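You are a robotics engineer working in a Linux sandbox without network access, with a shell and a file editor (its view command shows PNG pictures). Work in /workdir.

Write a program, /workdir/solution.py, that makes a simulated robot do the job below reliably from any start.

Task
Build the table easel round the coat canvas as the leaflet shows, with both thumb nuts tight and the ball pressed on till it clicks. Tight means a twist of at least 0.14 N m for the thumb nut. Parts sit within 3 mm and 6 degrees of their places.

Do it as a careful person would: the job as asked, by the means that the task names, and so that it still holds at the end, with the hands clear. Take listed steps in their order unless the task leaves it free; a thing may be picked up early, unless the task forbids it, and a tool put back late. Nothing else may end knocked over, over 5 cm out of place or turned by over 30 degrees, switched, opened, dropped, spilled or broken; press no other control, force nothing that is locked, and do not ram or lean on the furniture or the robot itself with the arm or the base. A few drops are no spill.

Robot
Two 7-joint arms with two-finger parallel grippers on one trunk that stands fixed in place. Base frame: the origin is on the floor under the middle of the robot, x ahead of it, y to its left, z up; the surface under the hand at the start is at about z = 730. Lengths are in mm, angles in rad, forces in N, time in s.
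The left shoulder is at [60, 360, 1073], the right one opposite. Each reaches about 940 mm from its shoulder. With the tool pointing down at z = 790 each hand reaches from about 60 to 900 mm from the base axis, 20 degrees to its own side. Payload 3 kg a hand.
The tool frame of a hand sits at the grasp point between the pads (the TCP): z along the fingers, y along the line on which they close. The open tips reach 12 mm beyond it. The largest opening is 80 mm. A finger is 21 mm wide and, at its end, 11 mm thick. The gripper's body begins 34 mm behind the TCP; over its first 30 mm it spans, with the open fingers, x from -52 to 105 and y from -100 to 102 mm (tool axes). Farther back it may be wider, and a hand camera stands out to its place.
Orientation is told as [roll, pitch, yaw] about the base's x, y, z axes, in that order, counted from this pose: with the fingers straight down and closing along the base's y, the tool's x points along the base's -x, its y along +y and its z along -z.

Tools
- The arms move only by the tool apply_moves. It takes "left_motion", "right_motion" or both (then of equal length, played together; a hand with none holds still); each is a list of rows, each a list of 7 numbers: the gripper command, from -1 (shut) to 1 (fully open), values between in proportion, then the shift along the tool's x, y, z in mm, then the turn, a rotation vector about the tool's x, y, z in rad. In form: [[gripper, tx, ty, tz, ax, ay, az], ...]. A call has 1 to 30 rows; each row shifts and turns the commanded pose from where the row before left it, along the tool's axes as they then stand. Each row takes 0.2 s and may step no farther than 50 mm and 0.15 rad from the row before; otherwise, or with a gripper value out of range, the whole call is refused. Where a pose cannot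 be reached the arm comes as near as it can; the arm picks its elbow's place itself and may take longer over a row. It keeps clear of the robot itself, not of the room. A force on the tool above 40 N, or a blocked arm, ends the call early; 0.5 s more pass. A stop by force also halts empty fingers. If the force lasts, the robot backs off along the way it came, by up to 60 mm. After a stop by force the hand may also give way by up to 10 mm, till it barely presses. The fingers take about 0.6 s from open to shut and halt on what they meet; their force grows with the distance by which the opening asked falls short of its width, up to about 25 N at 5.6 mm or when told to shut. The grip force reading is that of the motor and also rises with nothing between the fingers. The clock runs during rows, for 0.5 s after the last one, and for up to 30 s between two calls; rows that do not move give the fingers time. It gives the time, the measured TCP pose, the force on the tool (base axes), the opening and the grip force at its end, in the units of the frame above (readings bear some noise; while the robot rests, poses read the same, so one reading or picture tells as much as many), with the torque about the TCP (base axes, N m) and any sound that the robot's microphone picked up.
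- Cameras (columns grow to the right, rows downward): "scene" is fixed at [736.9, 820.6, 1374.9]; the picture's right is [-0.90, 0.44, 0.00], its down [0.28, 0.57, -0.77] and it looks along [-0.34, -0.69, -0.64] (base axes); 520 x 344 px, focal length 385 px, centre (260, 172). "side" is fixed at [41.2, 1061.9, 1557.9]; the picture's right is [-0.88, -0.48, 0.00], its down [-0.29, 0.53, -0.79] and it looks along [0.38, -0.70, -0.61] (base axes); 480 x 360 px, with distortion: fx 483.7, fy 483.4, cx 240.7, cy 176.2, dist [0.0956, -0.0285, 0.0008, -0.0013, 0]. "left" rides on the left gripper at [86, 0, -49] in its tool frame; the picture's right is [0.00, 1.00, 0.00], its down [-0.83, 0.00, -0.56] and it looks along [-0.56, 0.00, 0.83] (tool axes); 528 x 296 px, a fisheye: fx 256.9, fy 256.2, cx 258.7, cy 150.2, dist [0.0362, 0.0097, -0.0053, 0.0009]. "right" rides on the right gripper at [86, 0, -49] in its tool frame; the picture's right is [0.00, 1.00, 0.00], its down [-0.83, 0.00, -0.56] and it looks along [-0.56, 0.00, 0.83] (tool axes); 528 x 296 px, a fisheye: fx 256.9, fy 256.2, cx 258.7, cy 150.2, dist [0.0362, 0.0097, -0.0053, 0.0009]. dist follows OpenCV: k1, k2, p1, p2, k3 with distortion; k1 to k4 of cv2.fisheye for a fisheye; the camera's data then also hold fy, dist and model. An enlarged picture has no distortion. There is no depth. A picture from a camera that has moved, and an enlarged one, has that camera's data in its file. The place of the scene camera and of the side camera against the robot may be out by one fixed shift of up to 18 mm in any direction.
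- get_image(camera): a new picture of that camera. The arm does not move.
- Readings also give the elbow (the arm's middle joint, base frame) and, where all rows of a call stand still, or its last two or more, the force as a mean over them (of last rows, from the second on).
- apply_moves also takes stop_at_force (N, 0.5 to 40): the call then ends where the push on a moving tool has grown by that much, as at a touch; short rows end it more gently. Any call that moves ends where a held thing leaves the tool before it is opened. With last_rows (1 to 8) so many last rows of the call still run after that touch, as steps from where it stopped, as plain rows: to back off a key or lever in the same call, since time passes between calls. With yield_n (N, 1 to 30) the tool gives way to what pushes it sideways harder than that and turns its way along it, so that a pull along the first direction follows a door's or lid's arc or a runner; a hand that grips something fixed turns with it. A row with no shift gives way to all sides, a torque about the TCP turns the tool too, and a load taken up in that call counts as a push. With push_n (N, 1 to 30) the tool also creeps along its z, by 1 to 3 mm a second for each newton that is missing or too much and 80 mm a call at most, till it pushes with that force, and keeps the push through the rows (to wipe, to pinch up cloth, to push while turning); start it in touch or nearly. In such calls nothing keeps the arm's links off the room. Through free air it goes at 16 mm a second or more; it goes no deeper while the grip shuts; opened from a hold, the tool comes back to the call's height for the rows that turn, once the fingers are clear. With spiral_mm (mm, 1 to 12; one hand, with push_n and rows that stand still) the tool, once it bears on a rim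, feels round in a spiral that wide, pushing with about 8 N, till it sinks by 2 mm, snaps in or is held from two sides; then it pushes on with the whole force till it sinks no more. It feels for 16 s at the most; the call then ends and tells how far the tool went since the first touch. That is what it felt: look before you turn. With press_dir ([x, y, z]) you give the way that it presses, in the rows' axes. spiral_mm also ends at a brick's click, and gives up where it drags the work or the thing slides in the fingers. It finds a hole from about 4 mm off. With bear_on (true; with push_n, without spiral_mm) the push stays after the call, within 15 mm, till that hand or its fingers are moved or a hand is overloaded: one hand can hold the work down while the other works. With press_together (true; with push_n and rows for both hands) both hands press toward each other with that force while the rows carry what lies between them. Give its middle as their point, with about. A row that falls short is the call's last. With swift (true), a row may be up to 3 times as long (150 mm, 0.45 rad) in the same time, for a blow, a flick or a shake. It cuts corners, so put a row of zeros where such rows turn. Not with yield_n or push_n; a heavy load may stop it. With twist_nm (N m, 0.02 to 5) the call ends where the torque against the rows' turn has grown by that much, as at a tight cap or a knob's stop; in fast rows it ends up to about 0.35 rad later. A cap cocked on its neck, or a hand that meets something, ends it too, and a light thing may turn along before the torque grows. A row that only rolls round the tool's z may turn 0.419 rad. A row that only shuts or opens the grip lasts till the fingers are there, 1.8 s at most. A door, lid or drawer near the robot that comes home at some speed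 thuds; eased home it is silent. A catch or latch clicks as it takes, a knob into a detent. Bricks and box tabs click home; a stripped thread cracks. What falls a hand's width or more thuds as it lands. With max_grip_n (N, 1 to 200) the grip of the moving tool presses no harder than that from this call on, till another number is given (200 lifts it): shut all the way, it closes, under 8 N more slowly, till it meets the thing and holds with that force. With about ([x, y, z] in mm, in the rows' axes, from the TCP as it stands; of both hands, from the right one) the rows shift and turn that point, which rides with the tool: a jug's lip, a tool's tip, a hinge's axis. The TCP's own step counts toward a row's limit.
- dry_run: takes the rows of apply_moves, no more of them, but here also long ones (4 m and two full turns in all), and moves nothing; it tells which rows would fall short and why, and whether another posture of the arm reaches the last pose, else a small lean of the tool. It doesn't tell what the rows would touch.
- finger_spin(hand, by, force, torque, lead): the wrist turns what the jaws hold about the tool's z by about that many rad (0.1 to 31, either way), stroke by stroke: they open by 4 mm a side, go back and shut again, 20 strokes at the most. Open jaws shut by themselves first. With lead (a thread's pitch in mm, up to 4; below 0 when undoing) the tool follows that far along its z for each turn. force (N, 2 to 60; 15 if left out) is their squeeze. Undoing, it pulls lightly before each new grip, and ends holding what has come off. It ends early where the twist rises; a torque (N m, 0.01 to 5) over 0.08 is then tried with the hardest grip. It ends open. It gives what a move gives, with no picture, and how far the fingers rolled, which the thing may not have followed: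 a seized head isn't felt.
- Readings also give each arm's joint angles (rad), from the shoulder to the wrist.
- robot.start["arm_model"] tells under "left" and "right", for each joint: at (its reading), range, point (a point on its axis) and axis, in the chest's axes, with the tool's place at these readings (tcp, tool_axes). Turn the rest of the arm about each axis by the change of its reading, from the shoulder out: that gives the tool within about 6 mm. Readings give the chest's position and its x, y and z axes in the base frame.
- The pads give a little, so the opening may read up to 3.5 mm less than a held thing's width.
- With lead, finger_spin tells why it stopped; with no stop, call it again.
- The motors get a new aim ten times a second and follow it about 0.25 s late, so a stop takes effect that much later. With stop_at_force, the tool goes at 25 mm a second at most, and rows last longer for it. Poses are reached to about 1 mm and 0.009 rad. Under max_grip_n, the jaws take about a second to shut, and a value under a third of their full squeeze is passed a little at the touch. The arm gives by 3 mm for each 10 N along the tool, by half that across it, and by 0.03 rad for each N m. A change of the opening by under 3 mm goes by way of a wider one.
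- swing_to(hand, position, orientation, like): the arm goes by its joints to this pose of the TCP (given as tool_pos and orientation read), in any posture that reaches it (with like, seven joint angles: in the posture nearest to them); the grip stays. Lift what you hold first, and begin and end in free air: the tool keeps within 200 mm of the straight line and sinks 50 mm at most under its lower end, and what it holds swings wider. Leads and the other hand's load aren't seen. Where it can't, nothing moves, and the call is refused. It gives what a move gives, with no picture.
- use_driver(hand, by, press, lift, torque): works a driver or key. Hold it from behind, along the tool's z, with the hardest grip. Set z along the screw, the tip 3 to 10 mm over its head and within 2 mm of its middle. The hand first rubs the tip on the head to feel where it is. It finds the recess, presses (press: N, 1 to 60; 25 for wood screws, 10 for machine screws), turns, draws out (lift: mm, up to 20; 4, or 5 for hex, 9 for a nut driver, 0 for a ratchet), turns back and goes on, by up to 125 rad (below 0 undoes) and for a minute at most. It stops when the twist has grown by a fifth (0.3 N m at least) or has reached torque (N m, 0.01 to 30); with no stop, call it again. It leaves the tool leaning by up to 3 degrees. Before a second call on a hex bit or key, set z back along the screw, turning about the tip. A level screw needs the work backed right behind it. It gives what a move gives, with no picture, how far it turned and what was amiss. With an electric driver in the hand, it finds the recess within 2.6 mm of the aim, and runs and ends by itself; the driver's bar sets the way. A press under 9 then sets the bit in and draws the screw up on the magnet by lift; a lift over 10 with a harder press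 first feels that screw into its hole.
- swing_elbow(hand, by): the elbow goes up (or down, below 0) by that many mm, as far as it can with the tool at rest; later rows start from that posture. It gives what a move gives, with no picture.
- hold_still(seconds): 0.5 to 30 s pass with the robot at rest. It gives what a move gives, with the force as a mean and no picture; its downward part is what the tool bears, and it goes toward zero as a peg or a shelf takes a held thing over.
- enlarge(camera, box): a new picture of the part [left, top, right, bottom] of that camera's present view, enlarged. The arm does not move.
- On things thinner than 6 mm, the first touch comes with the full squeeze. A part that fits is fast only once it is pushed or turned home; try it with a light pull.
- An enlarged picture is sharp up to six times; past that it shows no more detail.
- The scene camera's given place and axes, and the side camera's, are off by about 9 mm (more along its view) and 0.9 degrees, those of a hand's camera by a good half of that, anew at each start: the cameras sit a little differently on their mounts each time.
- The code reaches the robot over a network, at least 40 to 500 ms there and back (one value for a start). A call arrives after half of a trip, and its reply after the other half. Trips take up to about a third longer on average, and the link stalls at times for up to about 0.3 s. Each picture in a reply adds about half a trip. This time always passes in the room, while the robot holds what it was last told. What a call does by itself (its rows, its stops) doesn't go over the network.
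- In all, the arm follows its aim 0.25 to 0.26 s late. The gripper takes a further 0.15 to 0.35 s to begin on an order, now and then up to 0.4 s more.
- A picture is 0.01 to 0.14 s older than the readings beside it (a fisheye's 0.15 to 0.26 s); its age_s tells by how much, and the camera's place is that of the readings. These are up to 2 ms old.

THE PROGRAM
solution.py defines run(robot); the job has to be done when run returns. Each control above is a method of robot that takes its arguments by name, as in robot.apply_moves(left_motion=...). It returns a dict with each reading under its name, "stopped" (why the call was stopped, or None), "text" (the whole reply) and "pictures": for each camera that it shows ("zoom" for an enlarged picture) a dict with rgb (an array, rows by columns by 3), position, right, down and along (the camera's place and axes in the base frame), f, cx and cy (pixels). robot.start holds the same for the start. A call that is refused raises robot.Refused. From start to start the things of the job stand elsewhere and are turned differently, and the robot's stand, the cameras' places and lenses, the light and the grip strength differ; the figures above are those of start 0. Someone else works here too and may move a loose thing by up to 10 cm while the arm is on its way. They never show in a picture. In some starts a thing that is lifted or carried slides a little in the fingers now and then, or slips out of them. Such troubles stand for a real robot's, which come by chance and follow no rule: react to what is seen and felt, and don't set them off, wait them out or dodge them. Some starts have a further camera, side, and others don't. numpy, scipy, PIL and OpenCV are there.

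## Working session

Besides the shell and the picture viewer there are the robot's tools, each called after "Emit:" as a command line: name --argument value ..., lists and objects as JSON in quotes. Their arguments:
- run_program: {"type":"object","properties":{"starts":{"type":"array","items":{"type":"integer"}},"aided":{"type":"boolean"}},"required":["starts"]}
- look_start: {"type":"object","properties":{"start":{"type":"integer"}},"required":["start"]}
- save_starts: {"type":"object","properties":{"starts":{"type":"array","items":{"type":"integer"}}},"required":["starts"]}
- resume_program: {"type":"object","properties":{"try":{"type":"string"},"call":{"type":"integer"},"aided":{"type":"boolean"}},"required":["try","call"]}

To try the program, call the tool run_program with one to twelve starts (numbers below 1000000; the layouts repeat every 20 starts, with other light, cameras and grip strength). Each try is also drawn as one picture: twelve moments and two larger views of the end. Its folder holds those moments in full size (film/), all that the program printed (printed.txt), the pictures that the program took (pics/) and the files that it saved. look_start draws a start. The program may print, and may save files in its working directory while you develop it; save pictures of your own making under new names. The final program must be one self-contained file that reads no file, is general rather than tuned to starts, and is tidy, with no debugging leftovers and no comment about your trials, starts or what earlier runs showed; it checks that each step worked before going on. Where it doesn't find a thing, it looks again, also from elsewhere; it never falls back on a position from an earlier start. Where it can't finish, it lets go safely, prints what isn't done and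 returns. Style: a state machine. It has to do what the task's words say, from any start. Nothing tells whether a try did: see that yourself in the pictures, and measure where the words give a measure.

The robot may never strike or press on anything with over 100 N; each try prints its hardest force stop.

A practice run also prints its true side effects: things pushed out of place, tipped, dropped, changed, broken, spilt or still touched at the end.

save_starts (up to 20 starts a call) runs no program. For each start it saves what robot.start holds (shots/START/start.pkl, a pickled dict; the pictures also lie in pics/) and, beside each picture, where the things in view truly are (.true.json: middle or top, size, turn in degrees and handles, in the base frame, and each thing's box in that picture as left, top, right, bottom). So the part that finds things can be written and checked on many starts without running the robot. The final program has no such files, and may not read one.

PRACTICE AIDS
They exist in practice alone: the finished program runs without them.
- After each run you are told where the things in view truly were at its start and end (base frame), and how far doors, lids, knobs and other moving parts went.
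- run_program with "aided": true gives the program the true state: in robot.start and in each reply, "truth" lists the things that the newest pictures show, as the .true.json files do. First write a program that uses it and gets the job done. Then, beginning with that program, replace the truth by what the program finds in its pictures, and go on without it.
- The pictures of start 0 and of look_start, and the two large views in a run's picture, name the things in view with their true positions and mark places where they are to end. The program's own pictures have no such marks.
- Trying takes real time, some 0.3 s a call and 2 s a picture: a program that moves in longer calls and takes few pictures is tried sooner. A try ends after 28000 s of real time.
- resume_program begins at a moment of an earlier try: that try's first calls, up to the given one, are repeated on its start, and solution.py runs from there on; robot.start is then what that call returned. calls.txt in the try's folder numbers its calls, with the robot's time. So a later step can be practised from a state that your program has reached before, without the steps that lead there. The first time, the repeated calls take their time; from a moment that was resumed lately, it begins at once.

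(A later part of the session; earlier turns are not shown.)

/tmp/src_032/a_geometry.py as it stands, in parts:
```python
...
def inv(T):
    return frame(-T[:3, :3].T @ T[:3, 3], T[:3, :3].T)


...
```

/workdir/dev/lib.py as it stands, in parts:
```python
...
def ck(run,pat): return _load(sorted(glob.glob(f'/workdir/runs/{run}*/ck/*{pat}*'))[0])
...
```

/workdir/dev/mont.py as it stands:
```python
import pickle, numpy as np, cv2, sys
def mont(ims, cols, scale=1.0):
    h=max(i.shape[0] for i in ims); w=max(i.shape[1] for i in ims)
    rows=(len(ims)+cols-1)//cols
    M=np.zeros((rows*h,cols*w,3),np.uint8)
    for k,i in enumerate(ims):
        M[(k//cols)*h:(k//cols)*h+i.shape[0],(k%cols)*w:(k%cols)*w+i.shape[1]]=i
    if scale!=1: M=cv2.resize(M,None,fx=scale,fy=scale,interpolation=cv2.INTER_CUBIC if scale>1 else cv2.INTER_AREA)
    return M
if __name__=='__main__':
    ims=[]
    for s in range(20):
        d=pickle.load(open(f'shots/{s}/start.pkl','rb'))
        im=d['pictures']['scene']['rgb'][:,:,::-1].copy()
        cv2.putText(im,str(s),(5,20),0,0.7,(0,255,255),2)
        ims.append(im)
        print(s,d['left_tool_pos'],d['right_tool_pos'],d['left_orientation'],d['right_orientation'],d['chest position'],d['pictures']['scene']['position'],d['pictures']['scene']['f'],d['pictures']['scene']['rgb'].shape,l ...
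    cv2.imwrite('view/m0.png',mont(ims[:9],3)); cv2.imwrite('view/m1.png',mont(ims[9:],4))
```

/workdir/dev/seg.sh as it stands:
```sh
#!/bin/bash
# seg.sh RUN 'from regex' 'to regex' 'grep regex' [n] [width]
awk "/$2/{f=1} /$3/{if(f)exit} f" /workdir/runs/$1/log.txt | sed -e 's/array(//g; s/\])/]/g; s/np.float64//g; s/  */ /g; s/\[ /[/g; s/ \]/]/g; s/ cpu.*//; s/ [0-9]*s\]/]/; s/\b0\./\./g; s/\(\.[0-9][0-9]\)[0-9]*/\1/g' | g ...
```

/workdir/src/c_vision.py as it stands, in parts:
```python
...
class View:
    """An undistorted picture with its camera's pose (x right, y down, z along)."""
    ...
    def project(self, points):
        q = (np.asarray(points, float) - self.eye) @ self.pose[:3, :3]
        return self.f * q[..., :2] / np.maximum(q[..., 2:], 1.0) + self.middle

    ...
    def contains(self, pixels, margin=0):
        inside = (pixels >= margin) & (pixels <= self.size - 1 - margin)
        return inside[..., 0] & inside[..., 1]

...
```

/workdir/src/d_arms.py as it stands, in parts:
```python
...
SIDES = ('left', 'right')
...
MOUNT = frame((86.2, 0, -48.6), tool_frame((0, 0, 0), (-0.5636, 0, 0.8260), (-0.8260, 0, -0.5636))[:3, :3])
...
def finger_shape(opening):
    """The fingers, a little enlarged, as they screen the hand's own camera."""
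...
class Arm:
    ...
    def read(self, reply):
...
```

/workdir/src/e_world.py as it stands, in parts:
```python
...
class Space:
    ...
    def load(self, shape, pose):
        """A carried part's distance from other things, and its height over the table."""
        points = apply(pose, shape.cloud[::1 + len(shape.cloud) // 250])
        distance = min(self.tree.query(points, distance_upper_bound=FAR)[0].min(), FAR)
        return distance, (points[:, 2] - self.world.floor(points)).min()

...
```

```bash
cd /workdir; cat src/j_handling.py
```

```text
# ---------------------------------------------------------------------------
# Taking hold, fitting in and letting go
# ---------------------------------------------------------------------------

HOPS = 16                  # how often a part is tried at a hole before it is looked at again
DIP = 3.5                  # a part has found its hole once it is this far in
CANT = 7.0                 # how much higher the second hole of the ledge or the rail is held than the first
GIVE = 0.15                # of the arm, mm for each N across the tool
NOISE = np.repeat([0.85, 0.035], 3)                    # of a change in the force and the torque
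FULL_GRIP = 200.0
TIPS = {'drawer': 118.5 * X}                           # the end that goes in first, if not the origin
SHARP = ('ledge', 'clamp')                             # no chamfer leads these onto their posts


def come_up(arm, tool):
    """Bring the open fingers straight up to a pose round a part."""
    if (arm.feel(tool @ frame(-22 * Z), 5) or arm.feel(tool, 5, pace=2.5)) and gap(arm.pose, tool)[0] > 3.5:
        raise Bump('the fingers met something on their way')


def shut_on(arm, width, force=FULL_GRIP, slack=0.0):
    arm.set_opening(0, max_grip_n=force)
    if abs(arm.opening + 1 - width + slack / 2) > (3.5 if width > 6 else 2.8) + slack / 2:
        raise Trouble(f'the fingers shut to {arm.opening:.0f} mm on a part that is {width:.0f} mm wide')


def grasp(arm, part, tool, grip):
    come_up(arm, tool)
    shut_on(arm, grip.width, slack=grip.slack)
    note('closed', arm.opening, grip.width, p6(inv(tool) @ arm.pose), arm.force)  # dev
    arm.held, arm.width = part, grip.width - grip.slack
    arm.grasp = grip.pose @ frame(apply(inv(tool), arm.pose[:3, 3]) * (1, 0, 1))


def back_out(world, arm):
    """Draw the hand straight back till it is clear, or as far as the arm reaches."""
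    space = Space(world, arm)
    poses = np.array([arm.aim @ frame(-distance * Z) for distance in (20, 40, STROKE, 80, 100, 120, 140)])
    poses = poses[:max(np.cumprod(arm.chain.solve(poses, arm.q)[1] < 5).sum(), 1)]
    arm.move(next((pose for pose in poses[2:] if space.hand(pose, arm.opening) > 15), poses[:3][-1]))


def release(world, arm, opening):
    arm.held = None
    arm.set_opening(opening)
    note('released', arm.force, arm.opening)  # dev
    back_out(world, arm)


def get_clear(world, arm):
    """Open an idle hand that has shut on something, and take it away from what it is close to."""
    if arm.grip == -1 and arm.opening > 2:
        arm.set_opening(arm.opening + 10)
    space = Space(world, arm)
    if min(space.hand(arm.pose, arm.opening), space.height(arm.pose, arm.opening) - 15) < 12:
        back_out(world, arm)


def push_along(world, option, force):
    """Push a thing over the table with the shut fingers, with that force at most; gives about how far it went."""
    arm, start = option.arm, option.before
    arm.set_opening(0)
    travel(world, arm, start.tool @ frame(-STROKE * Z), start.posture)
    come_up(arm, start.tool)
    arm.feel(option.tool, force, pace=2.5)
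    gone = (arm.pose - start.tool)[:3, 3] * (1, 1, 0)
    note('shoved', gone, arm.force)  # dev
    arm.move(start.tool, start.tool @ frame(-STROKE * Z))
    arm.set_opening(60)
    return unit(gone) * max(np.linalg.norm(gone) - SHOVE_GAP, 0)


class Insertion:
    """Feeds a held part into its place with a light touch. Each further attempt searches more widely."""

    def __init__(self, arm, easel, step, attempt):
        self.arm, self.easel, self.step, self.part = arm, easel, step, arm.held
        self.axis, self.entry = unit(step.way[0]), np.linalg.norm(step.way[0])
        self.across = swing(Z, self.axis)[:, :2]
        self.spread = 0.3 + 0.1 * min(attempt, 4)
        self.aside = np.zeros(3)                           # from where the pictures put the hole
        self.point = TIPS.get(step.kind, np.zeros(3))      # the point of the part that is being fed
        self.pivot = None                                  # the hole that is on its upright already
        self.sag = np.eye(4)                               # the steady miss of the arm's smallest moves
        self.unloaded = None                               # force and torque just before the hole

    def straight(self, distance):
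        return self.easel.place(self.step, distance * self.axis)

    def canted(self, name, distance, other):
        """The part with one hole over the named upright at a distance, and the second hole at another."""
        hole = PLACES[name][1, 3] * Y
        over = apply(self.easel.place_on(name, self.step), hole + distance * self.axis)
        cant = turn((distance - other) / (2 * hole[1]) * X)
        return frame(over, self.straight(distance)[:3, :3]) @ cant @ frame(-hole)

    def tool(self, pose):
        yaw = 0 if self.pivot is None else self.aside[0] / (self.pivot - self.point)[1]
        return pose @ frame(self.point + self.aside, rot(yaw * Z)) @ frame(-self.point) @ self.arm.grasp

    def miss(self):
        return self.easel.miss(self.step, self.part, self.point)

    def load(self):
        return np.r_[self.arm.force, self.arm.moment]

    def bearing(self):
        """How surely the point that is being fed bears on something, in units of the readings' noise."""
        back, lever = self.straight(0)[:3, :3] @ self.axis, apply(self.part.pose, self.point) - self.arm.pose[:3, 3]
        return unit(np.r_[back, np.cross(lever / 1000, back)] / NOISE) @ ((self.load() - self.unloaded) / NOISE)

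    def approach(self, way):
        """Go by the way's outer points to just before the hole."""
        for pose in way:
            if self.arm.feel(self.tool(pose), 4, pace=2.5) and self.miss()[0] > self.entry + DIP + 2:
                raise Trouble(f'the {self.step.name} met something on its way in')
            self.arm.trim()
        self.unloaded = self.load()

    def dip(self, pose_at, rim):
        """Ease the part just past the level of the rim; tells whether it met nothing, and else lifts it again."""
        arm, above = self.arm, self.tool(pose_at(rim + 1.5))
        arm.ease(above @ inv(self.sag))
        self.sag, self.unloaded = between(self.sag, inv(arm.aim) @ arm.pose, 0.6), self.load()
        arm.ease(self.tool(pose_at(rim - 2)) @ inv(self.sag))
        note('  dip', self.bearing(), self.miss(), 'aside', self.aside, 'load', self.load() - self.unloaded, 'sag', p6(self.sag))  # dev
        if self.bearing() < 3.2:
            return True
        arm.ease(above @ inv(self.sag))
        return False

    def find_hole(self, pose_at):
        """Try the part at one spot after another, in a widening spiral, till it goes a little way in."""
        arm, rim, middle = self.arm, self.entry, self.aside
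        for hop in range(HOPS):
            self.aside = middle + self.spread * np.sqrt(hop) * self.across @ (np.cos(2.4 * hop), np.sin(2.4 * hop))
            if (hop or self.step.kind in SHARP) and not self.dip(pose_at, rim):
                continue
            stopped = arm.feel(self.tool(pose_at(self.entry - DIP)), FITS[self.step.kind].seek, 0.5)
            note('  caught' if stopped else '  entered', hop, self.miss(), self.bearing())  # dev
            if self.pivot is not None and self.bearing() > 5:
                raise Trouble(f'the {self.step.name} has caught on the second upright')
            if not stopped or self.miss()[0] < self.entry - 1.7:
                return
            rim = self.miss()[0]
            arm.ease(self.tool(pose_at(rim + 1.5)))
        raise Trouble(f'the {self.step.name} does not find its way in')

    def enter(self):
        """Find the way into the hole, or onto one upright and then the other."""
        step, before = self.step, self.entry + DIP
        way = [self.easel.place(step, offset) for offset in step.way[:0:-1]]
        if len(step.on) == 1:
            self.approach([*way, self.straight(before)])
            self.find_hole(self.straight)
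            self.aside = 0.7 * self.miss()[1]
            return
        near, far = sorted(step.on, key=lambda name: abs(PLACES[name][1, 3] - self.arm.grasp[1, 3]))
        for name, pose_at in ((near, lambda distance: self.canted(near, distance, distance + CANT)),
                              (far, lambda distance: self.canted(far, distance, self.entry - DIP))):
            self.point = PLACES[name][1, 3] * Y
            self.approach([*way * (name == near), pose_at(before)])
            self.find_hole(pose_at)
            self.pivot, self.aside = self.point, self.aside / 2
        self.pivot, self.point = None, np.zeros(3)

    def feed(self, goal, pace):
        """Advance till the part is that short of its place; where it binds, it gives way and is tried again."""
        arm, kind = self.arm, self.step.kind
        for _ in range(HOPS // 2):
            stopped, depth = arm.feel(self.tool(self.straight(goal)), FITS[kind].push, pace), self.miss()[0]
            push = self.straight(0)[:3, :3].T @ arm.force
            note('  bound' if stopped else '  fed', self.miss(), 'aside', self.aside, 'F', push, 'M', arm.moment)  # dev
            if not stopped or depth < max(goal, 0) + 1.8:
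                return
            self.aside = self.aside + GIVE * self.across @ self.across.T @ push - 0.4 * X * (kind == 'clamp')
            arm.move(self.tool(self.straight(depth + 1.5)), pace=2)
        raise Trouble(f'the {self.step.name} binds on its way in')

    def drive(self, goal):
        """Go on from just inside the hole; slowly at the end."""
        if self.step.kind == 'clamp':                      # draw the loose mast forward, so the lip clears the canvas
            self.easel.parts['mast'].pose = self.easel.place(NAMED['mast']) @ turn(-DEG * Y)
        for short, pace in ((max(goal, 4), 3 if self.entry > 25 else 1.2), (goal, 0.7)):
            if self.miss()[0] > short + 2.5:
                self.feed(short, pace)

    def press(self):
        """Go on till the part bears with its whole push, wherever that is."""
        self.arm.feel(self.tool(self.straight(-14)), FITS[self.step.kind].push, pace=0.7)
        note('  pressed', self.miss(), self.straight(0)[:3, :3].T @ self.arm.force)  # dev


# ---------------------------------------------------------------------------
# Turning a thumb nut
# ---------------------------------------------------------------------------

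NUT_WIDTH, NUT_LEAD = 23.4, 1.0
NUT_TWIST = 0.21           # N m; a good margin over what counts as tight
NUT_TOUCH = 0.09           # the twist that tells of the seat
LIGHT_GRIP = 10.0          # the fingers slip at this grip before the box would turn


def plan_stroke(world, rig, nut, seat):
    """The best run of tool poses clockwise round a nut, and the option that it begins with.

    The tool leans as far as the arm's reach calls for, and still turns about the thread.
    """
    berth, best = Berth(world, rig, nut, [seat, seat @ frame(2 * Z)], (9,)), (HOPELESS, None, None)
    turns = symmetries('nut')[::-1]
    for arm, lean in itertools.product(rig.arms, np.arange(-32, 33, 8) * DEG):
        height = 3 + FINGER_TIP * np.cos(lean) + FINGER_HALF * abs(np.sin(lean))
        holds = turns @ tool_frame(height * Z, rot(lean * Y) @ -Z, Y)
        costs, postures, _ = berth.strains(arm, holds)
        for i in np.flatnonzero(costs < 5):
            costs[i] += berth.rate(holds[i], NUT_WIDTH)[0] + HOPELESS * (berth.space.links(postures[i], arm) < 20)
        for first, count in itertools.product(range(len(turns)), range(4, 14)):
            run = np.arange(first, first + count) % len(turns)
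            cost = costs[run].max() + 10 / count + 2 * abs(lean)
            if cost < best[0] and np.abs(np.diff(postures[run], axis=0)).max() < 0.7:
                rises = NUT_LEAD / len(turns) * np.arange(count)[::-1]
                stroke = [seat @ frame(rise * Z) @ hold for rise, hold in zip(rises, holds[run])]
                best = cost, stroke, Option(cost, arm, None, stroke[0], NUT_WIDTH + 9, posture=postures[first])
    if not best[1]:
        raise Trouble('the fingers cannot get at the thumb nut')
    return best[1:]


def turn_once(arm, stroke, pace, grip, twist):
    """Grip a nut, turn it along some poses, and come back open; tells whether a twist ended the turn."""
    opening = 40 * (arm.grip + 1)
    shut_on(arm, NUT_WIDTH, grip)
    before = arm.force, arm.moment  # dev
    stopped = arm.follow(stroke[1:], pace, twist_nm=twist)
    note('  stroke', stopped, gap(stroke[0], arm.pose), 'F', before[0], arm.force, 'M', before[1], arm.moment, arm.opening)  # dev
    arm.set_opening(opening)
    arm.move(*stroke[np.argmin([gap(pose, arm.pose)[1] for pose in stroke])::-1], pace=18)
    if stopped and 'twist' not in stopped and 'torque' not in stopped:
        raise Trouble(f'the turn of the thumb nut was stopped: {stopped}')
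    return bool(stopped)


def screw_down(arm, stroke, height):
    """Turn a nut, that is about that high over its seat, down its thread; tells whether it got tight."""
    for _ in range(int((height + 2) / NUT_LEAD * 24 / (len(stroke) - 1)) + 1):
        if turn_once(arm, stroke, 18, LIGHT_GRIP, NUT_TOUCH):
            if any(turn_once(arm, stroke[:4], 3.8, FULL_GRIP, NUT_TWIST) for _ in range(3)):
                return True
    return False


def unscrew(arm, stroke, turns):
    arm.move(*stroke, pace=18)
    for _ in range(int(turns * 24 / (len(stroke) - 1)) + 1):
        turn_once(arm, stroke[::-1], 10, FULL_GRIP, 2 * NUT_TWIST)
    arm.move(*stroke[::-1], pace=18)
```

```bash
cd /workdir; cat dev/surv.py; cat dev/lib.py | head -70; cat dev/fake.py; ls runs/041_start112/pics | sed -n 100,175p | tr '\n' ' '; dev/seg.sh 041_start112 'left peg FIND' 'GIVE_UP' '.' 60 200 | head -80
```

```text
exec(open('/workdir/dev/lib.py').read())
from PIL import Image
def survey_views(run):
    d=glob.glob(f'/workdir/runs/{run}')[0]
    calls=[(int(l.split()[0]),l.split("'camera': '")[1].split("'")[0]) for l in open(d+'/replies.txt') if l.split()[1]=='enlarge']
    pics=sorted(glob.glob(d+'/pics/*_zoom.png'),key=lambda f:int(os.path.basename(f).split('_')[0]))
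    log=open(d+'/log.txt').read()
    nfixed=int(re.findall(r'\[(\d+) \d+s\] fixed',log)[-1])
    cams={s:Camera() for s in SIDES}; out=[]
    for (n,side),f in list(zip(calls,pics))[:60]:
        p=json.load(open(f[:-3]+'json')); p['rgb']=np.array(Image.open(f).convert('RGB'))
        v=View(p,cams[side]); v.side=side; v.n=n; v.screens=[(finger_shape(80),v.given@inv(MOUNT))]
        out.append(v)
    first=out[:4]; sweep=[v for v in out[4:] if v.n<=nfixed]; rest=[v for v in out if v.n>nfixed][:14]
    return cams,first,sweep,rest
import glob,pickle,sys,time
sys.path.insert(0,'/workdir/dev')
from mont import mont
for _f in sorted(glob.glob('/workdir/src/*.py')): exec(compile(open(_f).read(),_f,'exec'))
np.set_printoptions(precision=2,suppress=True,linewidth=160)
def overlay(view,things,up=1,col=(0,0,255),flip=True,others=(),label=None):
    im=view.rgb[:,:,::-1].copy()
    if up!=1: im=cv2.resize(im,None,fx=up,fy=up,interpolation=cv2.INTER_CUBIC)
    for sh,T in things:
        p,px,n=visible_edges(sh,T,view,others)
        for q in px: cv2.circle(im,tuple(int(round(((v+0.5)*up-0.5)*16)) for v in q),14,col,-1,cv2.LINE_AA,4)
    if flip: im=im[::-1,::-1].copy()
    if label: cv2.putText(im,label,(5,20),0,0.6,(0,255,255),2)
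    return im
def p6(T): return np.r_[T[:3,3],np.degrees(rotvec(T))]
def edge_report(sh,T,views,reach=1.2):
    """per straight edge: 3D offset of the real edge from the model's"""
    acc={}
    for v in views:
        p,px,n=visible_edges(sh,T,v)
        if not len(p): continue
        sc=v.scale(apply(T,sh.centre)); off,st=nearest_edges(v,px,n,reach*sc)
        r=pixel_rates(v,apply(T,p),n)@T[:3,:3]/sc
        for i in range(len(p)):
            j=np.flatnonzero((sh.points==p[i]).all(1))
            if not len(j): continue
            t=np.abs(sh.tangents[j[0]])
            if t.max()<0.99999: continue
            key=tuple('*' if t[a]>0.5 else round(float(p[i,a]),1) for a in range(3))
            acc.setdefault(key,[]).append((*r[i],off[i]/sc,st[i]))
    out=[]
    for k,a in sorted(acc.items(),key=lambda x:str(x[0])):
        a=np.array(a)
        if a[:,4].sum()<5: continue
        s=robust_step(a[:,:3],a[:,3],a[:,4],0.25,np.eye(3)*0.3,np.zeros(3))
        out.append('('+' '.join('*' if k[i]=='*' else f'{k[i]:g}{s[i]:+.1f}' for i in range(3))+')')
    print(' '.join(out))
NAMES={'upright':'easel upright','ledge':'easel ledge','rail':'head rail','mast':'easel mast','drawer':'pencil drawer','clamp':'canvas clamp','ball':'ball finial','peg':'brass peg','nut':'thumb nut','pot':'blue water pot','brush':'short red brush','box':'easel box','canvas':'coat canvas'}
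def load_world(run):
    T,C=pickle.load(open(run+'/world.pkl','rb')); w=World()
    for k,P in T: w.add(k,P)
    w.mat=w.things[0]; cams={}
    for s,(o,st) in zip(SIDES,C): cams[s]=Camera(); cams[s].offset=o; cams[s].stretch=st
    return w,cams
def load_views(run,cams=None):
    out=[]; cams=cams or {s:Camera() for s in SIDES}
    for tag,side,p,arms in pickle.load(open(run+'/log.pkl','rb')):
        v=View(p,cams[side]); v.side=side; v.tag=tag
        v.screens=[((finger_shape if s==side else hand_shape)(round(o)),T) for s,(T,o) in zip(SIDES,arms)]
        out.append(v)
    return out
def vs_truth(s,kind,P):
    c=apply(P,SHAPES[kind].centre)
    t=min([t for t in truth(s) if t['name']==NAMES[kind]],key=lambda t:np.linalg.norm(t['centre']-c))
    return c-t['centre'],np.degrees(np.arccos((P[:3,:3]@(Y if kind=='brush' else Z))[2])),t['tilt']
import json,os
def truth(start):
    out=[]
    for f in ('side','left','right','scene'):
        fn=f'/workdir/shots/{start%20}/pics/000_{f}.true.json'
        if os.path.exists(fn):
            for t in json.load(open(fn))['things']:
                if not any(t['name']==o['name'] and t['centre']==o['centre'] for o in out): out.append(t)
    return out

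LIE=rot(np.pi/2*X)
def kit(b):
    def lying(kind,c): return Thing(kind,frame(b+c,LIE)@frame(-SHAPES[kind].centre))
    return [Thing('mat',frame(b+(-47.5,0,0))),Thing('box',frame(b)),lying('upright',(-172.5,237,15)),lying('upright',(-120.5,237,15)),lying('mast',(87.5,236,17)),Thing('canvas',frame(b+(82.5,-275,0))),Thing('brush',frame(b+(5.5,-225,13)))]
def true_box(start):
exec(open('/workdir/dev/lib.py').read())
class Fake:
    class Refused(Exception): pass
    def __init__(s): s.n=0
    def bind(s,b,pic):
        s.b=b; s.pic=pic; s.st={a.side:dict(T=a.pose.copy(),q=a.q.copy(),o=a.opening) for a in b.rig.arms}
    def reply(s):
        r={'stopped':None,'text':'clock: 1'}; s.n+=1
        for k,v in s.st.items():
            r.update({k+'_tool_pos':v['T'][:3,3],k+'_orientation':Rotation.from_matrix(v['T'][:3,:3]@TOOL_DOWN).as_euler('xyz'),k+'_joint angles':v['q'],k+'_ft_force':np.random.normal(0,.6,3),k+'_moment':np.random.normal(0,.025,3),k+'_opening':v['o']})
        return r
    def arm(s,k): return s.b.rig.arms[SIDES.index(k)]
    def apply_moves(s,**k):
        for side in SIDES:
            for row in k.get(side+'_motion',()):
                v=s.st[side]; v['T']=v['T']@frame(row[1:4],rot(row[4:])); v['q']=s.arm(side).chain.solve(v['T'],v['q'])[0][0]
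                if row[0]>-1: v['o']=40*(row[0]+1)
        return s.reply()
    def swing_to(s,hand,position,orientation,like):
        s.st[hand].update(T=frame(position,Rotation.from_euler('xyz',orientation).as_matrix()@TOOL_DOWN),q=np.array(like)); return s.reply()
    def hold_still(s,seconds): return s.reply()
    def enlarge(s,camera,box):
        C=s.st[camera]['T']@MOUNT
        return {'pictures':{'zoom':dict(rgb=s.pic,position=C[:3,3],right=C[:3,0],down=C[:3,1],along=C[:3,2],f=600,cx=264,cy=264)}}
def fake(run,pat):
    r=Fake(); b=_load(sorted(glob.glob(f'/workdir/runs/{run}*/ck/*{pat}*'))[0],r); r.bind(b,np.random.randint(100,110,(528,528,3)).astype(np.uint8))
    for k,v in dict(misses=0,doubted=None).items(): vars(b).setdefault(k,v)
    if not isinstance(b.doubts,Counter): b.doubts=Counter()
    b.rig.clicked=False
    for a in b.rig.arms: a.moment=np.zeros(3)
    return b
1051_zoom.png 1058_zoom.json 1058_zoom.png 1061_zoom.json 1061_zoom.png 1067_zoom.json 1067_zoom.png 1072_zoom.json 1072_zoom.png 1078_zoom.json 1078_zoom.png 1081_zoom.json 1081_zoom.png 108_zoom.json 108_zoom.png 112_zoom.json 112_zoom.png 115_zoom.json 115_zoom.png 121_zoom.json 121_zoom.png 133_zoom.json 133_zoom.png 137_zoom.json 137_zoom.png 143_zoom.json 143_zoom.png 148_zoom.json 148_zoom.png 149_zoom.json 149_zoom.png 157_zoom.json 157_zoom.png 158_zoom.json 158_zoom.png 159_zoom.json 159_zoom.png 163_zoom.json 163_zoom.png 164_zoom.json 164_zoom.png 165_zoom.json 165_zoom.png 177_zoom.json 177_zoom.png 180_zoom.json 180_zoom.png 187_zoom.json 187_zoom.png 188_zoom.json 188_zoom.png 193_zoom.json 193_zoom.png 197_zoom.json 197_zoom.png 201_zoom.json 201_zoom.png 211_zoom.json 211_zoom.png 216_zoom.json 216_zoom.png 222_zoom.json 222_zoom.png 225_zoom.json 225_zoom.png 226_zoom.json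 226_zoom.png 233_zoom.json 233_zoom.png 234_zoom.json 234_zoom.png 235_zoom.json 235_zoom.png 239_zoom.json 239_zoom.png 240_zoom.json 
```

```bash
cd /workdir; cat src/c_vision.py
```

```text
# ---------------------------------------------------------------------------
# Pictures, and fitting a shape's edges to them
# ---------------------------------------------------------------------------

TONE = 64
CAMERA_ERROR = (6, 6, 6, 0.012, 0.012, 0.012)          # mm and rad, of a camera on its mount
VIEW_ERROR = (0.15, 0.15, 0.15, 0.0007, 0.0007, 0.0007)   # of one picture as a whole


class Camera:
    """How a hand's camera differs from what the robot states of it, and how well that is known."""

    def __init__(self):
        self.offset, self.known = np.eye(4), certainty(CAMERA_ERROR)


class View:
    """An undistorted picture with its camera's pose (x right, y down, z along)."""

    def __init__(self, picture, camera):
        self.rgb, self.camera = np.asarray(picture['rgb']), camera
        self.middle = np.array([picture['cx'], picture['cy']], float)
        self.given, self.f = camera_pose(picture), float(picture['f'])
        self.size = np.array(self.rgb.shape[1::-1])
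        self.screens = []
        self._cache = {}
        self.correct()

    def correct(self, error=np.zeros(6)):
        self.pose = self.given @ self.camera.offset @ frame(error[:3], rot(error[3:]))

    @property
    def eye(self):
        return self.pose[:3, 3]

    def project(self, points):
        q = (np.asarray(points, float) - self.eye) @ self.pose[:3, :3]
        return self.f * q[..., :2] / np.maximum(q[..., 2:], 1.0) + self.middle

    def project_sheet(self, points):
        """The same for an array of rows and columns, but faster."""
        K = np.array([[self.f, 0, self.middle[0]], [0, self.f, self.middle[1]], [0, 0, 1]])
        q = cv2.transform(points.astype(np.float32), K @ inv(self.pose)[:3])
        return q[..., :2] / np.maximum(q[..., 2:], 1)

    def ray(self, pixels):
        xy = (np.asarray(pixels, float) - self.middle) / self.f
        return np.concatenate([xy, np.ones_like(xy[..., :1])], -1) @ self.pose[:3, :3].T

    def at_height(self, pixels, z):
        ray = self.ray(pixels)
        return self.eye + ray * (z - self.eye[2]) / ray[..., 2:]

    def scale(self, point):
        """Pixels to the mm at a point."""
        return self.f / np.maximum((point - self.eye) @ self.pose[:3, 2], 20.0)

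    def contains(self, pixels, margin=0):
        inside = (pixels >= margin) & (pixels <= self.size - 1 - margin)
        return inside[..., 0] & inside[..., 1]

    def hidden(self, points, others=()):
        """Which points lie behind the hands or the other things."""
        return screened(self.eye, points, [*self.screens, *others])

    def tones(self, blur):
        """The picture smoothed, in steps of 1/TONE."""
        if blur not in self._cache:
            self._cache[blur] = cv2.GaussianBlur(TONE * self.rgb.astype(np.int16), (0, 0), blur)
        return self._cache[blur]


def screened(eye, points, solids):
    """Which points cannot be seen from eye for the solids, a list of (shape, pose)."""
    hidden = np.zeros(len(points), bool)
    rays = points - eye
    for shape, T in solids if len(points) else ():
        centre = apply(T, shape.centre) - eye
        s = np.clip(rays @ centre / (rays ** 2).sum(1), 0, 1)
        near = np.linalg.norm(s[:, None] * rays - centre, axis=1) < shape.radius
        if near.any():
            back = inv(T)
            hidden[near] |= shape.blocks(apply(back, eye), apply(back, points[near]))
    return hidden


def camera_pose(picture):
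    axes = np.column_stack([picture['right'], picture['down'], picture['along']])
    u, _, vt = np.linalg.svd(axes.astype(float))
    return frame(picture['position'], u @ vt)


def sample(image, pixels):
    pixels = pixels.astype(np.float32)
    return cv2.remap(image, pixels[..., 0], pixels[..., 1], cv2.INTER_LINEAR,
                     borderMode=cv2.BORDER_REPLICATE)


def visible_edges(shape, pose, view, others=()):
    """A shape's edge points in a view: in its own axes, as pixels, and their normals."""
    centre = apply(pose, shape.centre)
    if not view.contains(view.project(centre), -2 * shape.radius * view.scale(centre)):
        return np.zeros((0, 3)), np.zeros((0, 2)), np.zeros((0, 2))
    points, tangents = shape.edges(apply(inv(pose), view.eye))
    world = apply(pose, points)
    pixels = view.project(world)
    along = view.project(world + tangents @ pose[:3, :3].T) - pixels
    keep = view.contains(pixels, 3) & (np.linalg.norm(along, axis=1) > 0.25 * view.scale(pose[:3, 3]))
    keep[keep] = ~view.hidden(world[keep], others)
    along = unit(along[keep])
    return points[keep], pixels[keep], np.column_stack([-along[:, 1], along[:, 0]])


def nearest_edges(view, pixels, normals, reach):
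    """Offset (pixels) and strength of the picture's edge across each point."""
    step = max(0.7, reach / 10)
    k = np.arange(-np.ceil(reach / step) - 2, np.ceil(reach / step) + 3) * step
    image = view.tones(0.6 if step < 1 else 1.0 if step < 2 else 1.8)
    across = pixels[:, None] + k[None, :, None] * normals[:, None]
    along = max(1.5, step) * np.column_stack([normals[:, 1], -normals[:, 0]])[:, None]
    profile = sum(sample(image, across + s * along).astype(np.float32) for s in (-1, 0, 1)) / (3 * TONE) + 25
    change = (profile[:, 2:] - profile[:, :-2]) / cv2.blur(profile, (9, 1), borderType=cv2.BORDER_REPLICATE)[:, 1:-1]
    change = np.linalg.norm(2 * change - change.mean(2, keepdims=True), axis=2)     # colour counts above brightness
    left, mid, right = change[:, :-2], change[:, 1:-1], change[:, 2:]
    merit = np.sqrt(mid) * np.exp(-0.5 * (k[2:-2] / reach) ** 2) * ((mid >= left) & (mid >= right))
    rows, best = np.arange(len(pixels)), merit.argmax(1)
    a, b, c = left[rows, best], mid[rows, best], right[rows, best]
    offset = k[2:-2][best] + step * np.clip(0.5 * (c - a) / np.maximum(2 * b - a - c, 1e-6), -0.5, 0.5)
    return offset, np.where(merit[rows, best] > 0, np.clip((b - 0.025) / 0.15, 0, 1), 0)


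def pixel_rates(view, world, normals):
    """How far each pixel moves along its normal for a shift of its point."""
    q = (world - view.eye) @ view.pose[:3, :3]
    slope = -(normals * q[:, :2]).sum(1) / q[:, 2]
    return (view.f / q[:, 2:] * np.column_stack([normals, slope])) @ view.pose[:3, :3].T


def edge_misses(shape, pose, view, reach, others):
    """A shape's visible edge points, the directions in which they miss the picture's edges, by how many mm,
    and how strong and how finely drawn those edges are; None if there are no such points.
    """
    points, pixels, normals = visible_edges(shape, pose, view, others)
    if not len(points):
        return None
    offset, strength = nearest_edges(view, pixels, normals, max(reach * view.scale(apply(pose, shape.centre)), 1.5))
    world = apply(pose, points)
    scale = view.scale(world)
    return world, pixel_rates(view, world, normals) / scale[:, None], offset / scale, strength, scale


def nudge(pose, centre, step):
    """Shift a pose by step[:3] and turn it about centre by step[3:]."""
    R = rot(step[3:])
    return frame(R @ (pose[:3, 3] - centre) + centre + step[:3], R @ pose[:3, :3])


def difference(shape, pose, other):
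    """The nudge about a shape's centre that takes it from the other pose to this one."""
    return np.r_[apply(pose, shape.centre) - apply(other, shape.centre), rotvec(pose @ inv(other))]


def robust_step(J, residual, weight, spread, prior, drift):
    """Weighted least squares that pays little heed to outliers."""
    step = np.zeros(J.shape[1])
    for _ in range(4):
        w = weight / (1 + ((residual - J @ step) / spread) ** 2)
        step = np.linalg.solve((J.T * w) @ J + prior, (J.T * w) @ residual - prior @ drift)
    return step


def fit(shape, pose, views, reaches=(4, 2.5, 1.5, 1, 0.6, 0.6), sigma=(10, 10, 10, 0.3, 0.3, 0.3),
        others=()):
    """Move a pose till the shape's edges lie on those of the views.

    reaches: how far (mm) edges are sought in each round; sigma: how far the
    pose is expected to be off along and about the three axes, or its certainty.
    """
    first = pose
    prior = sigma if np.ndim(sigma) == 2 else certainty(sigma)
    for reach in reaches:
        centre = apply(pose, shape.centre)
        found = list(filter(None, (edge_misses(shape, pose, view, reach, others) for view in views)))
        if not found:
            break
        world, rates, misses, strength, scale = map(np.concatenate, zip(*found))
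        step = robust_step(np.hstack([rates, np.cross(world - centre, rates)]), misses,
                           strength / (0.3 ** 2 + scale ** -2), 0.35 * reach, prior, difference(shape, pose, first))
        pose = nudge(pose, centre, step)
    return pose


def agreement(shape, pose, views, others=(), within=0.5):
    """The share of a shape's visible edges that the views bear out, and their number."""
    found = []
    for view in views:
        points, pixels, normals = visible_edges(shape, pose, view, others)
        if len(points):
            near = max(within * view.scale(apply(pose, shape.centre)), 1.2)
            offset, strength = nearest_edges(view, pixels, normals, 1.5 * near)
            found.append(np.sqrt(strength) * np.exp(-0.5 * (offset / near) ** 2))
    found = np.concatenate(found) if found else np.zeros(0)
    return found.sum() / (len(found) + 3), len(found)


def edge_map(view, blur):
    """Along which way edges run at each pixel, as the cosine and sine of twice their angle; 0 where there are none."""
    down, across = np.gradient(np.log(view.tones(1.0).astype(np.float32) / TONE + 25), axis=(0, 1))
    slope = across + 1j * down
    slope = 2 * slope - slope.mean(2, keepdims=True)
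    way = (slope ** 2).sum(2) / ((np.abs(slope) ** 2).sum(2) + 0.03 ** 2)
    return cv2.GaussianBlur(np.dstack([way.real, way.imag]).astype(np.float32), (0, 0), blur)


def slides(pivot, normal, reach, angle):
    """Many small moves in the plane across one of a pivot's axes: shifts within reach, and turns about that axis."""
    across, steps = swing(Z, normal)[:, :2], np.arange(-reach, reach + 1, 3)
    shifts = np.array([frame(across @ shift) for shift in itertools.product(steps, steps)])
    turns = np.array([turn(a * normal) for a in np.linspace(-angle, angle, 15)])
    return pivot @ (shifts[:, None] @ turns).reshape(-1, 4, 4) @ inv(pivot)


def scan(shape, pose, moves, views, others, count=4):
    """The poses, after the few of many moves, that lay a shape's edges best along the views' edges."""
    poses, scores = moves @ pose, np.zeros(len(moves))

    def placed(points):
        return points @ poses[:, :3, :3].transpose(0, 2, 1) + poses[:, None, :3, 3]

    for view in views:
        points, _, normals = visible_edges(shape, pose, view, others)
        if len(points):
            pixels, doubled = view.project_sheet(placed(points)), (normals @ (1, 1j)) ** 2
            ways = sample(edge_map(view, 1.2 * view.scale(apply(pose, shape.centre))), pixels)
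            scores += ((ways[..., 0] * doubled.real + ways[..., 1] * doubled.imag) * view.contains(pixels)).sum(1)
    corners, best = placed(shape.vertices[::1 + len(shape.vertices) // 16]), []
    for _ in range(count):
        best.append(poses[scores.argmax()])
        scores[np.linalg.norm(corners - corners[scores.argmax()], axis=2).max(1) < 5] = -np.inf
    return best


def lever(offset):
    """Turns a nudge about one point into the same nudge about another, that lies at an offset from it."""
    A = np.eye(6)
    A[:3, 3:] = np.cross(offset, np.eye(3))
    return A


def certainty(sigma, thing=None, axes=None):
    """The weights of a pose's six errors, from how large they may be along and about some axes."""
    A = np.eye(6) if axes is None else np.kron(np.eye(2), axes[:3, :3].T) @ lever(axes[:3, 3] - thing.centre)
    return A.T @ np.diag(1 / np.square(sigma, dtype=float)) @ A


def best_fit(shape, starts, views, others, sigma, margin=0.0):
    """The best of the fits from several starting poses, and its agreement. The first has a head start of margin."""
    fits = [fit(shape, pose, views, (4, 3, 2, 1.5, 1), sigma, others) for pose in starts]
    shares = np.array([agreement(shape, pose, views, others, 0.7)[0] for pose in fits])
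    best = shares.argmax() if shares.max() > shares[0] + margin else 0
    return fits[best], shares[best]


# A thing is at about this place in its parent's axes (or in the base's, if that is None), with this certainty.
Tie = namedtuple('Tie', 'thing parent place weights')


def edge_equations(thing, view, reach, screens):
    """For each edge point of a thing: its rates for errors of the camera and of the thing, its miss and weight."""
    others = [(other.shape, other.pose) for other in screens if other is not thing]
    found = edge_misses(thing.shape, thing.pose, view, reach, others)
    if not found:
        return None
    (world, rates, misses, strength, scale), R = found, view.pose[:3, :3]
    seeing = -np.hstack([rates @ R, np.cross(world - view.eye, rates) @ R])
    J = np.hstack([seeing, seeing, rates, np.cross(world - thing.centre, rates)])
    return J, misses, strength / (0.8 ** 2 + scale ** -2)


def adjust(ties, views, reaches, screens):
    """Fit the tied things, the cameras' mounts and each picture's own small error together."""
    things = list(dict.fromkeys(tie.thing for tie in ties))
    cameras = list(dict.fromkeys(view.camera for view in views))
    at = {key: np.arange(6 * i, 6 * i + 6) for i, key in enumerate([*cameras, *views, *things])}
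    fixed = block_diag(*[camera.known for camera in cameras], *[certainty(VIEW_ERROR)] * len(views),
                       np.zeros((6 * len(things),) * 2))
    moved = np.zeros(len(fixed))
    for reach in reaches:
        prior, pull = fixed.copy(), -fixed @ moved
        for thing, parent, place, weights in ties:
            J = np.zeros((6, len(fixed)))
            J[:, at[thing]] = np.eye(6)
            if parent:
                J[:, at[parent]], place = -lever(thing.centre - parent.centre), parent.pose @ place
            prior += J.T @ weights @ J
            pull -= J.T @ weights @ difference(thing.shape, thing.pose, place)
        blocks = [(np.r_[at[view.camera], at[view], at[thing]], edge_equations(thing, view, reach, screens))
                  for view in views for thing in things]
        step = np.zeros(len(fixed))
        for _ in range(4):
            H, g = prior.copy(), pull.copy()
            for columns, (J, miss, weight) in (block for block in blocks if block[1]):
                weighted = J.T * (weight / (1 + ((miss - J @ step[columns]) / (0.4 * reach)) ** 2))
                H[np.ix_(columns, columns)] += weighted @ J
                g[columns] += weighted @ miss
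            step = np.linalg.solve(H, g)
        moved += step
        for camera in cameras:
            camera.offset = camera.offset @ frame(step[at[camera]][:3], rot(step[at[camera]][3:]))
        for view in views:
            view.correct(moved[at[view]])
        for thing in things:
            thing.pose = nudge(thing.pose, thing.centre, step[at[thing]])
    spread = np.linalg.inv(H)
    for camera in cameras:
        camera.known = np.linalg.inv(spread[np.ix_(at[camera], at[camera])])


def calibrate(things, views, reaches):
    """Find anew how the cameras sit on the hands, from pictures of the mat and of things that rest on it."""
    mat, ties = things[0], []
    for view in views:
        view.camera.known = certainty(CAMERA_ERROR)
    for thing in things:
        tilt = 1e-5 if thing.kind in ('mat', 'box') else 0.03
        ties.append(Tie(thing, None, thing.pose, certainty((20, 20, 20, tilt, tilt, 0.1))))
        if thing.kind == 'box':
            place = inv(mat.pose) @ thing.pose
            ties.append(Tie(thing, mat, shifted(place, -place[2, 3] * Z), certainty((99, 99, 0.1, 9, 9, 9))))
    adjust(ties, views, reaches, [thing for thing in things if thing.kind == 'box'])
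```

```bash
cd /workdir; grep -n -A28 'left peg CARRY' runs/041_start112/log.txt | cut -c1-200 | head -60; grep -n "enlarge" runs/041_start112/replies.txt | cut -c1-90 | awk '$0 ~ /^[0-9]+:3[2-6][0-9] /' | head -30; grep -n -B1 -A12 "def picture" src/d_arms.py; tail -20 dev/lib.py
```

```text
331:331 enlarge {'camera': 'left', 'box': [113, 4, 404, 296]} 1.45 times; it has an f, cx 
335:335 enlarge {'camera': 'left', 'box': [112, 4, 403, 296]} 1.45 times; it has an f, cx 
338:338 enlarge {'camera': 'left', 'box': [59, 0, 279, 219]} 1.74 times; it has an f, cx a
339:339 enlarge {'camera': 'left', 'box': [234, 0, 454, 220]} 1.77 times; it has an f, cx 
342:342 enlarge {'camera': 'left', 'box': [58, 0, 278, 220]} 1.74 times; it has an f, cx a
343:343 enlarge {'camera': 'left', 'box': [233, 0, 453, 220]} 1.77 times; it has an f, cx 
346:346 enlarge {'camera': 'left', 'box': [59, 0, 278, 219]} 1.75 times; it has an f, cx a
347:347 enlarge {'camera': 'left', 'box': [233, 0, 453, 219]} 1.77 times; it has an f, cx 
351:351 enlarge {'camera': 'right', 'box': [60, 0, 283, 223]} 1.73 times; it has an f, cx 
352:352 enlarge {'camera': 'right', 'box': [239, 0, 463, 223]} 1.69 times; it has an f, cx
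355:355 enlarge {'camera': 'right', 'box': [60, 0, 284, 224]} 1.72 times; it has an f, cx 
356:356 enlarge {'camera': 'right', 'box': [239, 0, 463, 223]} 1.69 times; it has an f, cx
359:359 enlarge {'camera': 'right', 'box': [60, 0, 284, 224]} 1.72 times; it has an f, cx 
360:360 enlarge {'camera': 'right', 'box': [239, 0, 463, 223]} 1.69 times; it has an f, cx
366:366 enlarge {'camera': 'left', 'box': [124, 18, 393, 287]} 1.63 times; it has an f, cx
261-
262:    def picture(self, point, size):
263-        """An enlarged picture of about size mm round a point."""
264-        self.rig.come_to_rest()
265-        focal, centre, frame_size = LENS
266-        q = apply(inv(self.pose @ MOUNT @ self.camera.offset), point)
267-        off = max(np.hypot(q[0], q[1]), 1e-6)
268-        angle = np.arctan2(off, q[2])
269-        middle = centre + focal * angle * (1 + 0.036 * angle ** 2) * q[:2] / off
270-        half = float(np.clip(focal * np.arctan(size / 2 / np.linalg.norm(q)), 30, 147))
271-        middle = np.clip(middle, half, frame_size - half)
272-        box = [int(v) for v in (*(middle - half), *(middle + half))]
273-        picture = self.rig.robot.enlarge(camera=self.side, box=box)['pictures']['zoom']
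274-        view = View(picture, self.camera)
            J.append(np.c_[ra,(ra*rad).sum(1)]); r.append(off/sc); w.append(st)
        if not J: return None
        d=d+robust_step(np.vstack(J),np.concatenate(r),np.concatenate(w),0.4*reach,np.eye(4)*0.15,d)
    return d.round(2),sum(len(x) for x in r)
def all_views(run,lo=0,hi=9999,tags=('ALIGN','CONFIRM','VERIFY','nut')):
    out=[]
    cks=sorted(glob.glob(f'/workdir/runs/{run}*/ck/*'))
    for f in sorted(glob.glob(f'/workdir/runs/{run}*/snap/*.pkl')):
        n=int(os.path.basename(f)[:4])
        if lo<=n<=hi and any(t in f for t in tags):
            views,th=_load(f); b=_load([c for c in cks if int(os.path.basename(c)[:4])>=n][0])
            for v in views:
                v.side=0 if len(v.screens[0][0].solids)==8 else 1; v.n=n
                v.others=[(t.shape,t.pose) for t in b.world.things if t.kind not in('mat','room','box','leaflet')]
            out+=views
    return out

def crop(v,things,P,k=9,h=220,others=()):
    k=k/v.scale(P); im=overlay(v,things,up=k,flip=False,others=others); c=(v.project(P)*k).astype(int)
    return np.pad(im,((h,h),(h,h),(0,0)))[c[1]:c[1]+2*h,c[0]:c[0]+2*h][::-1,::-1]
```

```bash
cd /workdir; cat > dev/deck.py <<'E'
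exec(open('/workdir/dev/lib.py').read())
from PIL import Image
def run_views(run,b,lo,hi):
    d=glob.glob(f'/workdir/runs/{run}')[0]
    calls=[(int(l.split()[0]),l.split("'camera': '")[1].split("'")[0]) for l in open(d+'/replies.txt') if l.split()[1]=='enlarge']
    pics=sorted(glob.glob(d+'/pics/*_zoom.png'),key=lambda f:int(os.path.basename(f).split('_')[0]))
    out=[]
    for (n,side),f in zip(calls,pics):
        if lo<=n<=hi:
            p=json.load(open(f[:-3]+'json')); p['rgb']=np.array(Image.open(f).convert('RGB'))
            v=View(p,b.rig.arms[SIDES.index(side)].camera); v.side=side; v.n=n; v.screens=[(finger_shape(80),v.given@inv(MOUNT))]
            out.append(v)
    return out
E
cat > /tmp/d1.py <<'E'
exec(open('/workdir/dev/deck.py').read())
b=ck('041_start112','0335_left_peg_FIND')
vs=run_views('041_start112',b,327,400)
P=np.array([533,67,782.])
ims=[]
for v in vs:
    if v.contains(v.project(P),5):
        im=v.rgb[::-1,::-1,::-1].copy(); cv2.putText(im,str(v.n),(5,20),0,0.6,(0,255,255),2); ims.append(cv2.resize(im,(440,440)))
print(len(vs),len(ims))
while len(ims)%4: ims.append(ims[0]*0)
cv2.imwrite('/workdir/view/deck.png',np.vstack([np.hstack(ims[i:i+4]) for i in range(0,min(len(ims),12),4)]))
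E
OPENBLAS_NUM_THREADS=1 python3 /tmp/d1.py; awk '/^\[32[0-9] /,/^\[340 /' runs/041_start112/log.txt | cut -c1-220 | head -20
```

```text
21 12
[320 622s] == left_peg CARRY cpu 395 real 2003 mem 343
[320 622s] route direct 1.06 z [ 0.28 -0.81 -0.51] x [-0.95 -0.32 -0.03] 22.7 2
[326 640s] TROUBLE the peg slipped out of the fingers
[326 640s] == left_peg RECOVER cpu 397 real 2022 mem 343
[327 640s] TROUBLE the left arm did not get there: stopped in row 2 (left hand): the held thing left the tool; the commanded pose is now the measured one
[327 640s] == left_peg RECOVER cpu 397 real 2023 mem 343
[335 659s] == left_peg FIND cpu 404 real 2052 mem 343
[360 682s] knob [-6.6 -6.6]
[360 682s] knob [-6.6 -7. ]
[360 682s] knob [-3.56 -5.4 ]
[360 682s] knob [-3.73 -5.4 ]
[360 682s] knob [ 2.12 -7.2 ]
[360 682s] knob [-7.2   2.16]
[360 682s] hole 0.0 [ 0.  0. -1.]
[404 776s] TROUBLE no peg is in sight
[404 776s] == left_peg RECOVER cpu 434 real 2193 mem 343
[404 776s] == left_peg FIND cpu 434 real 2193 mem 343
[432 805s] knob [ 2.35 -5.4 ]
[432 805s] knob [-5.4   2.33]
[432 805s] knob [-4.4 -7.2]
```

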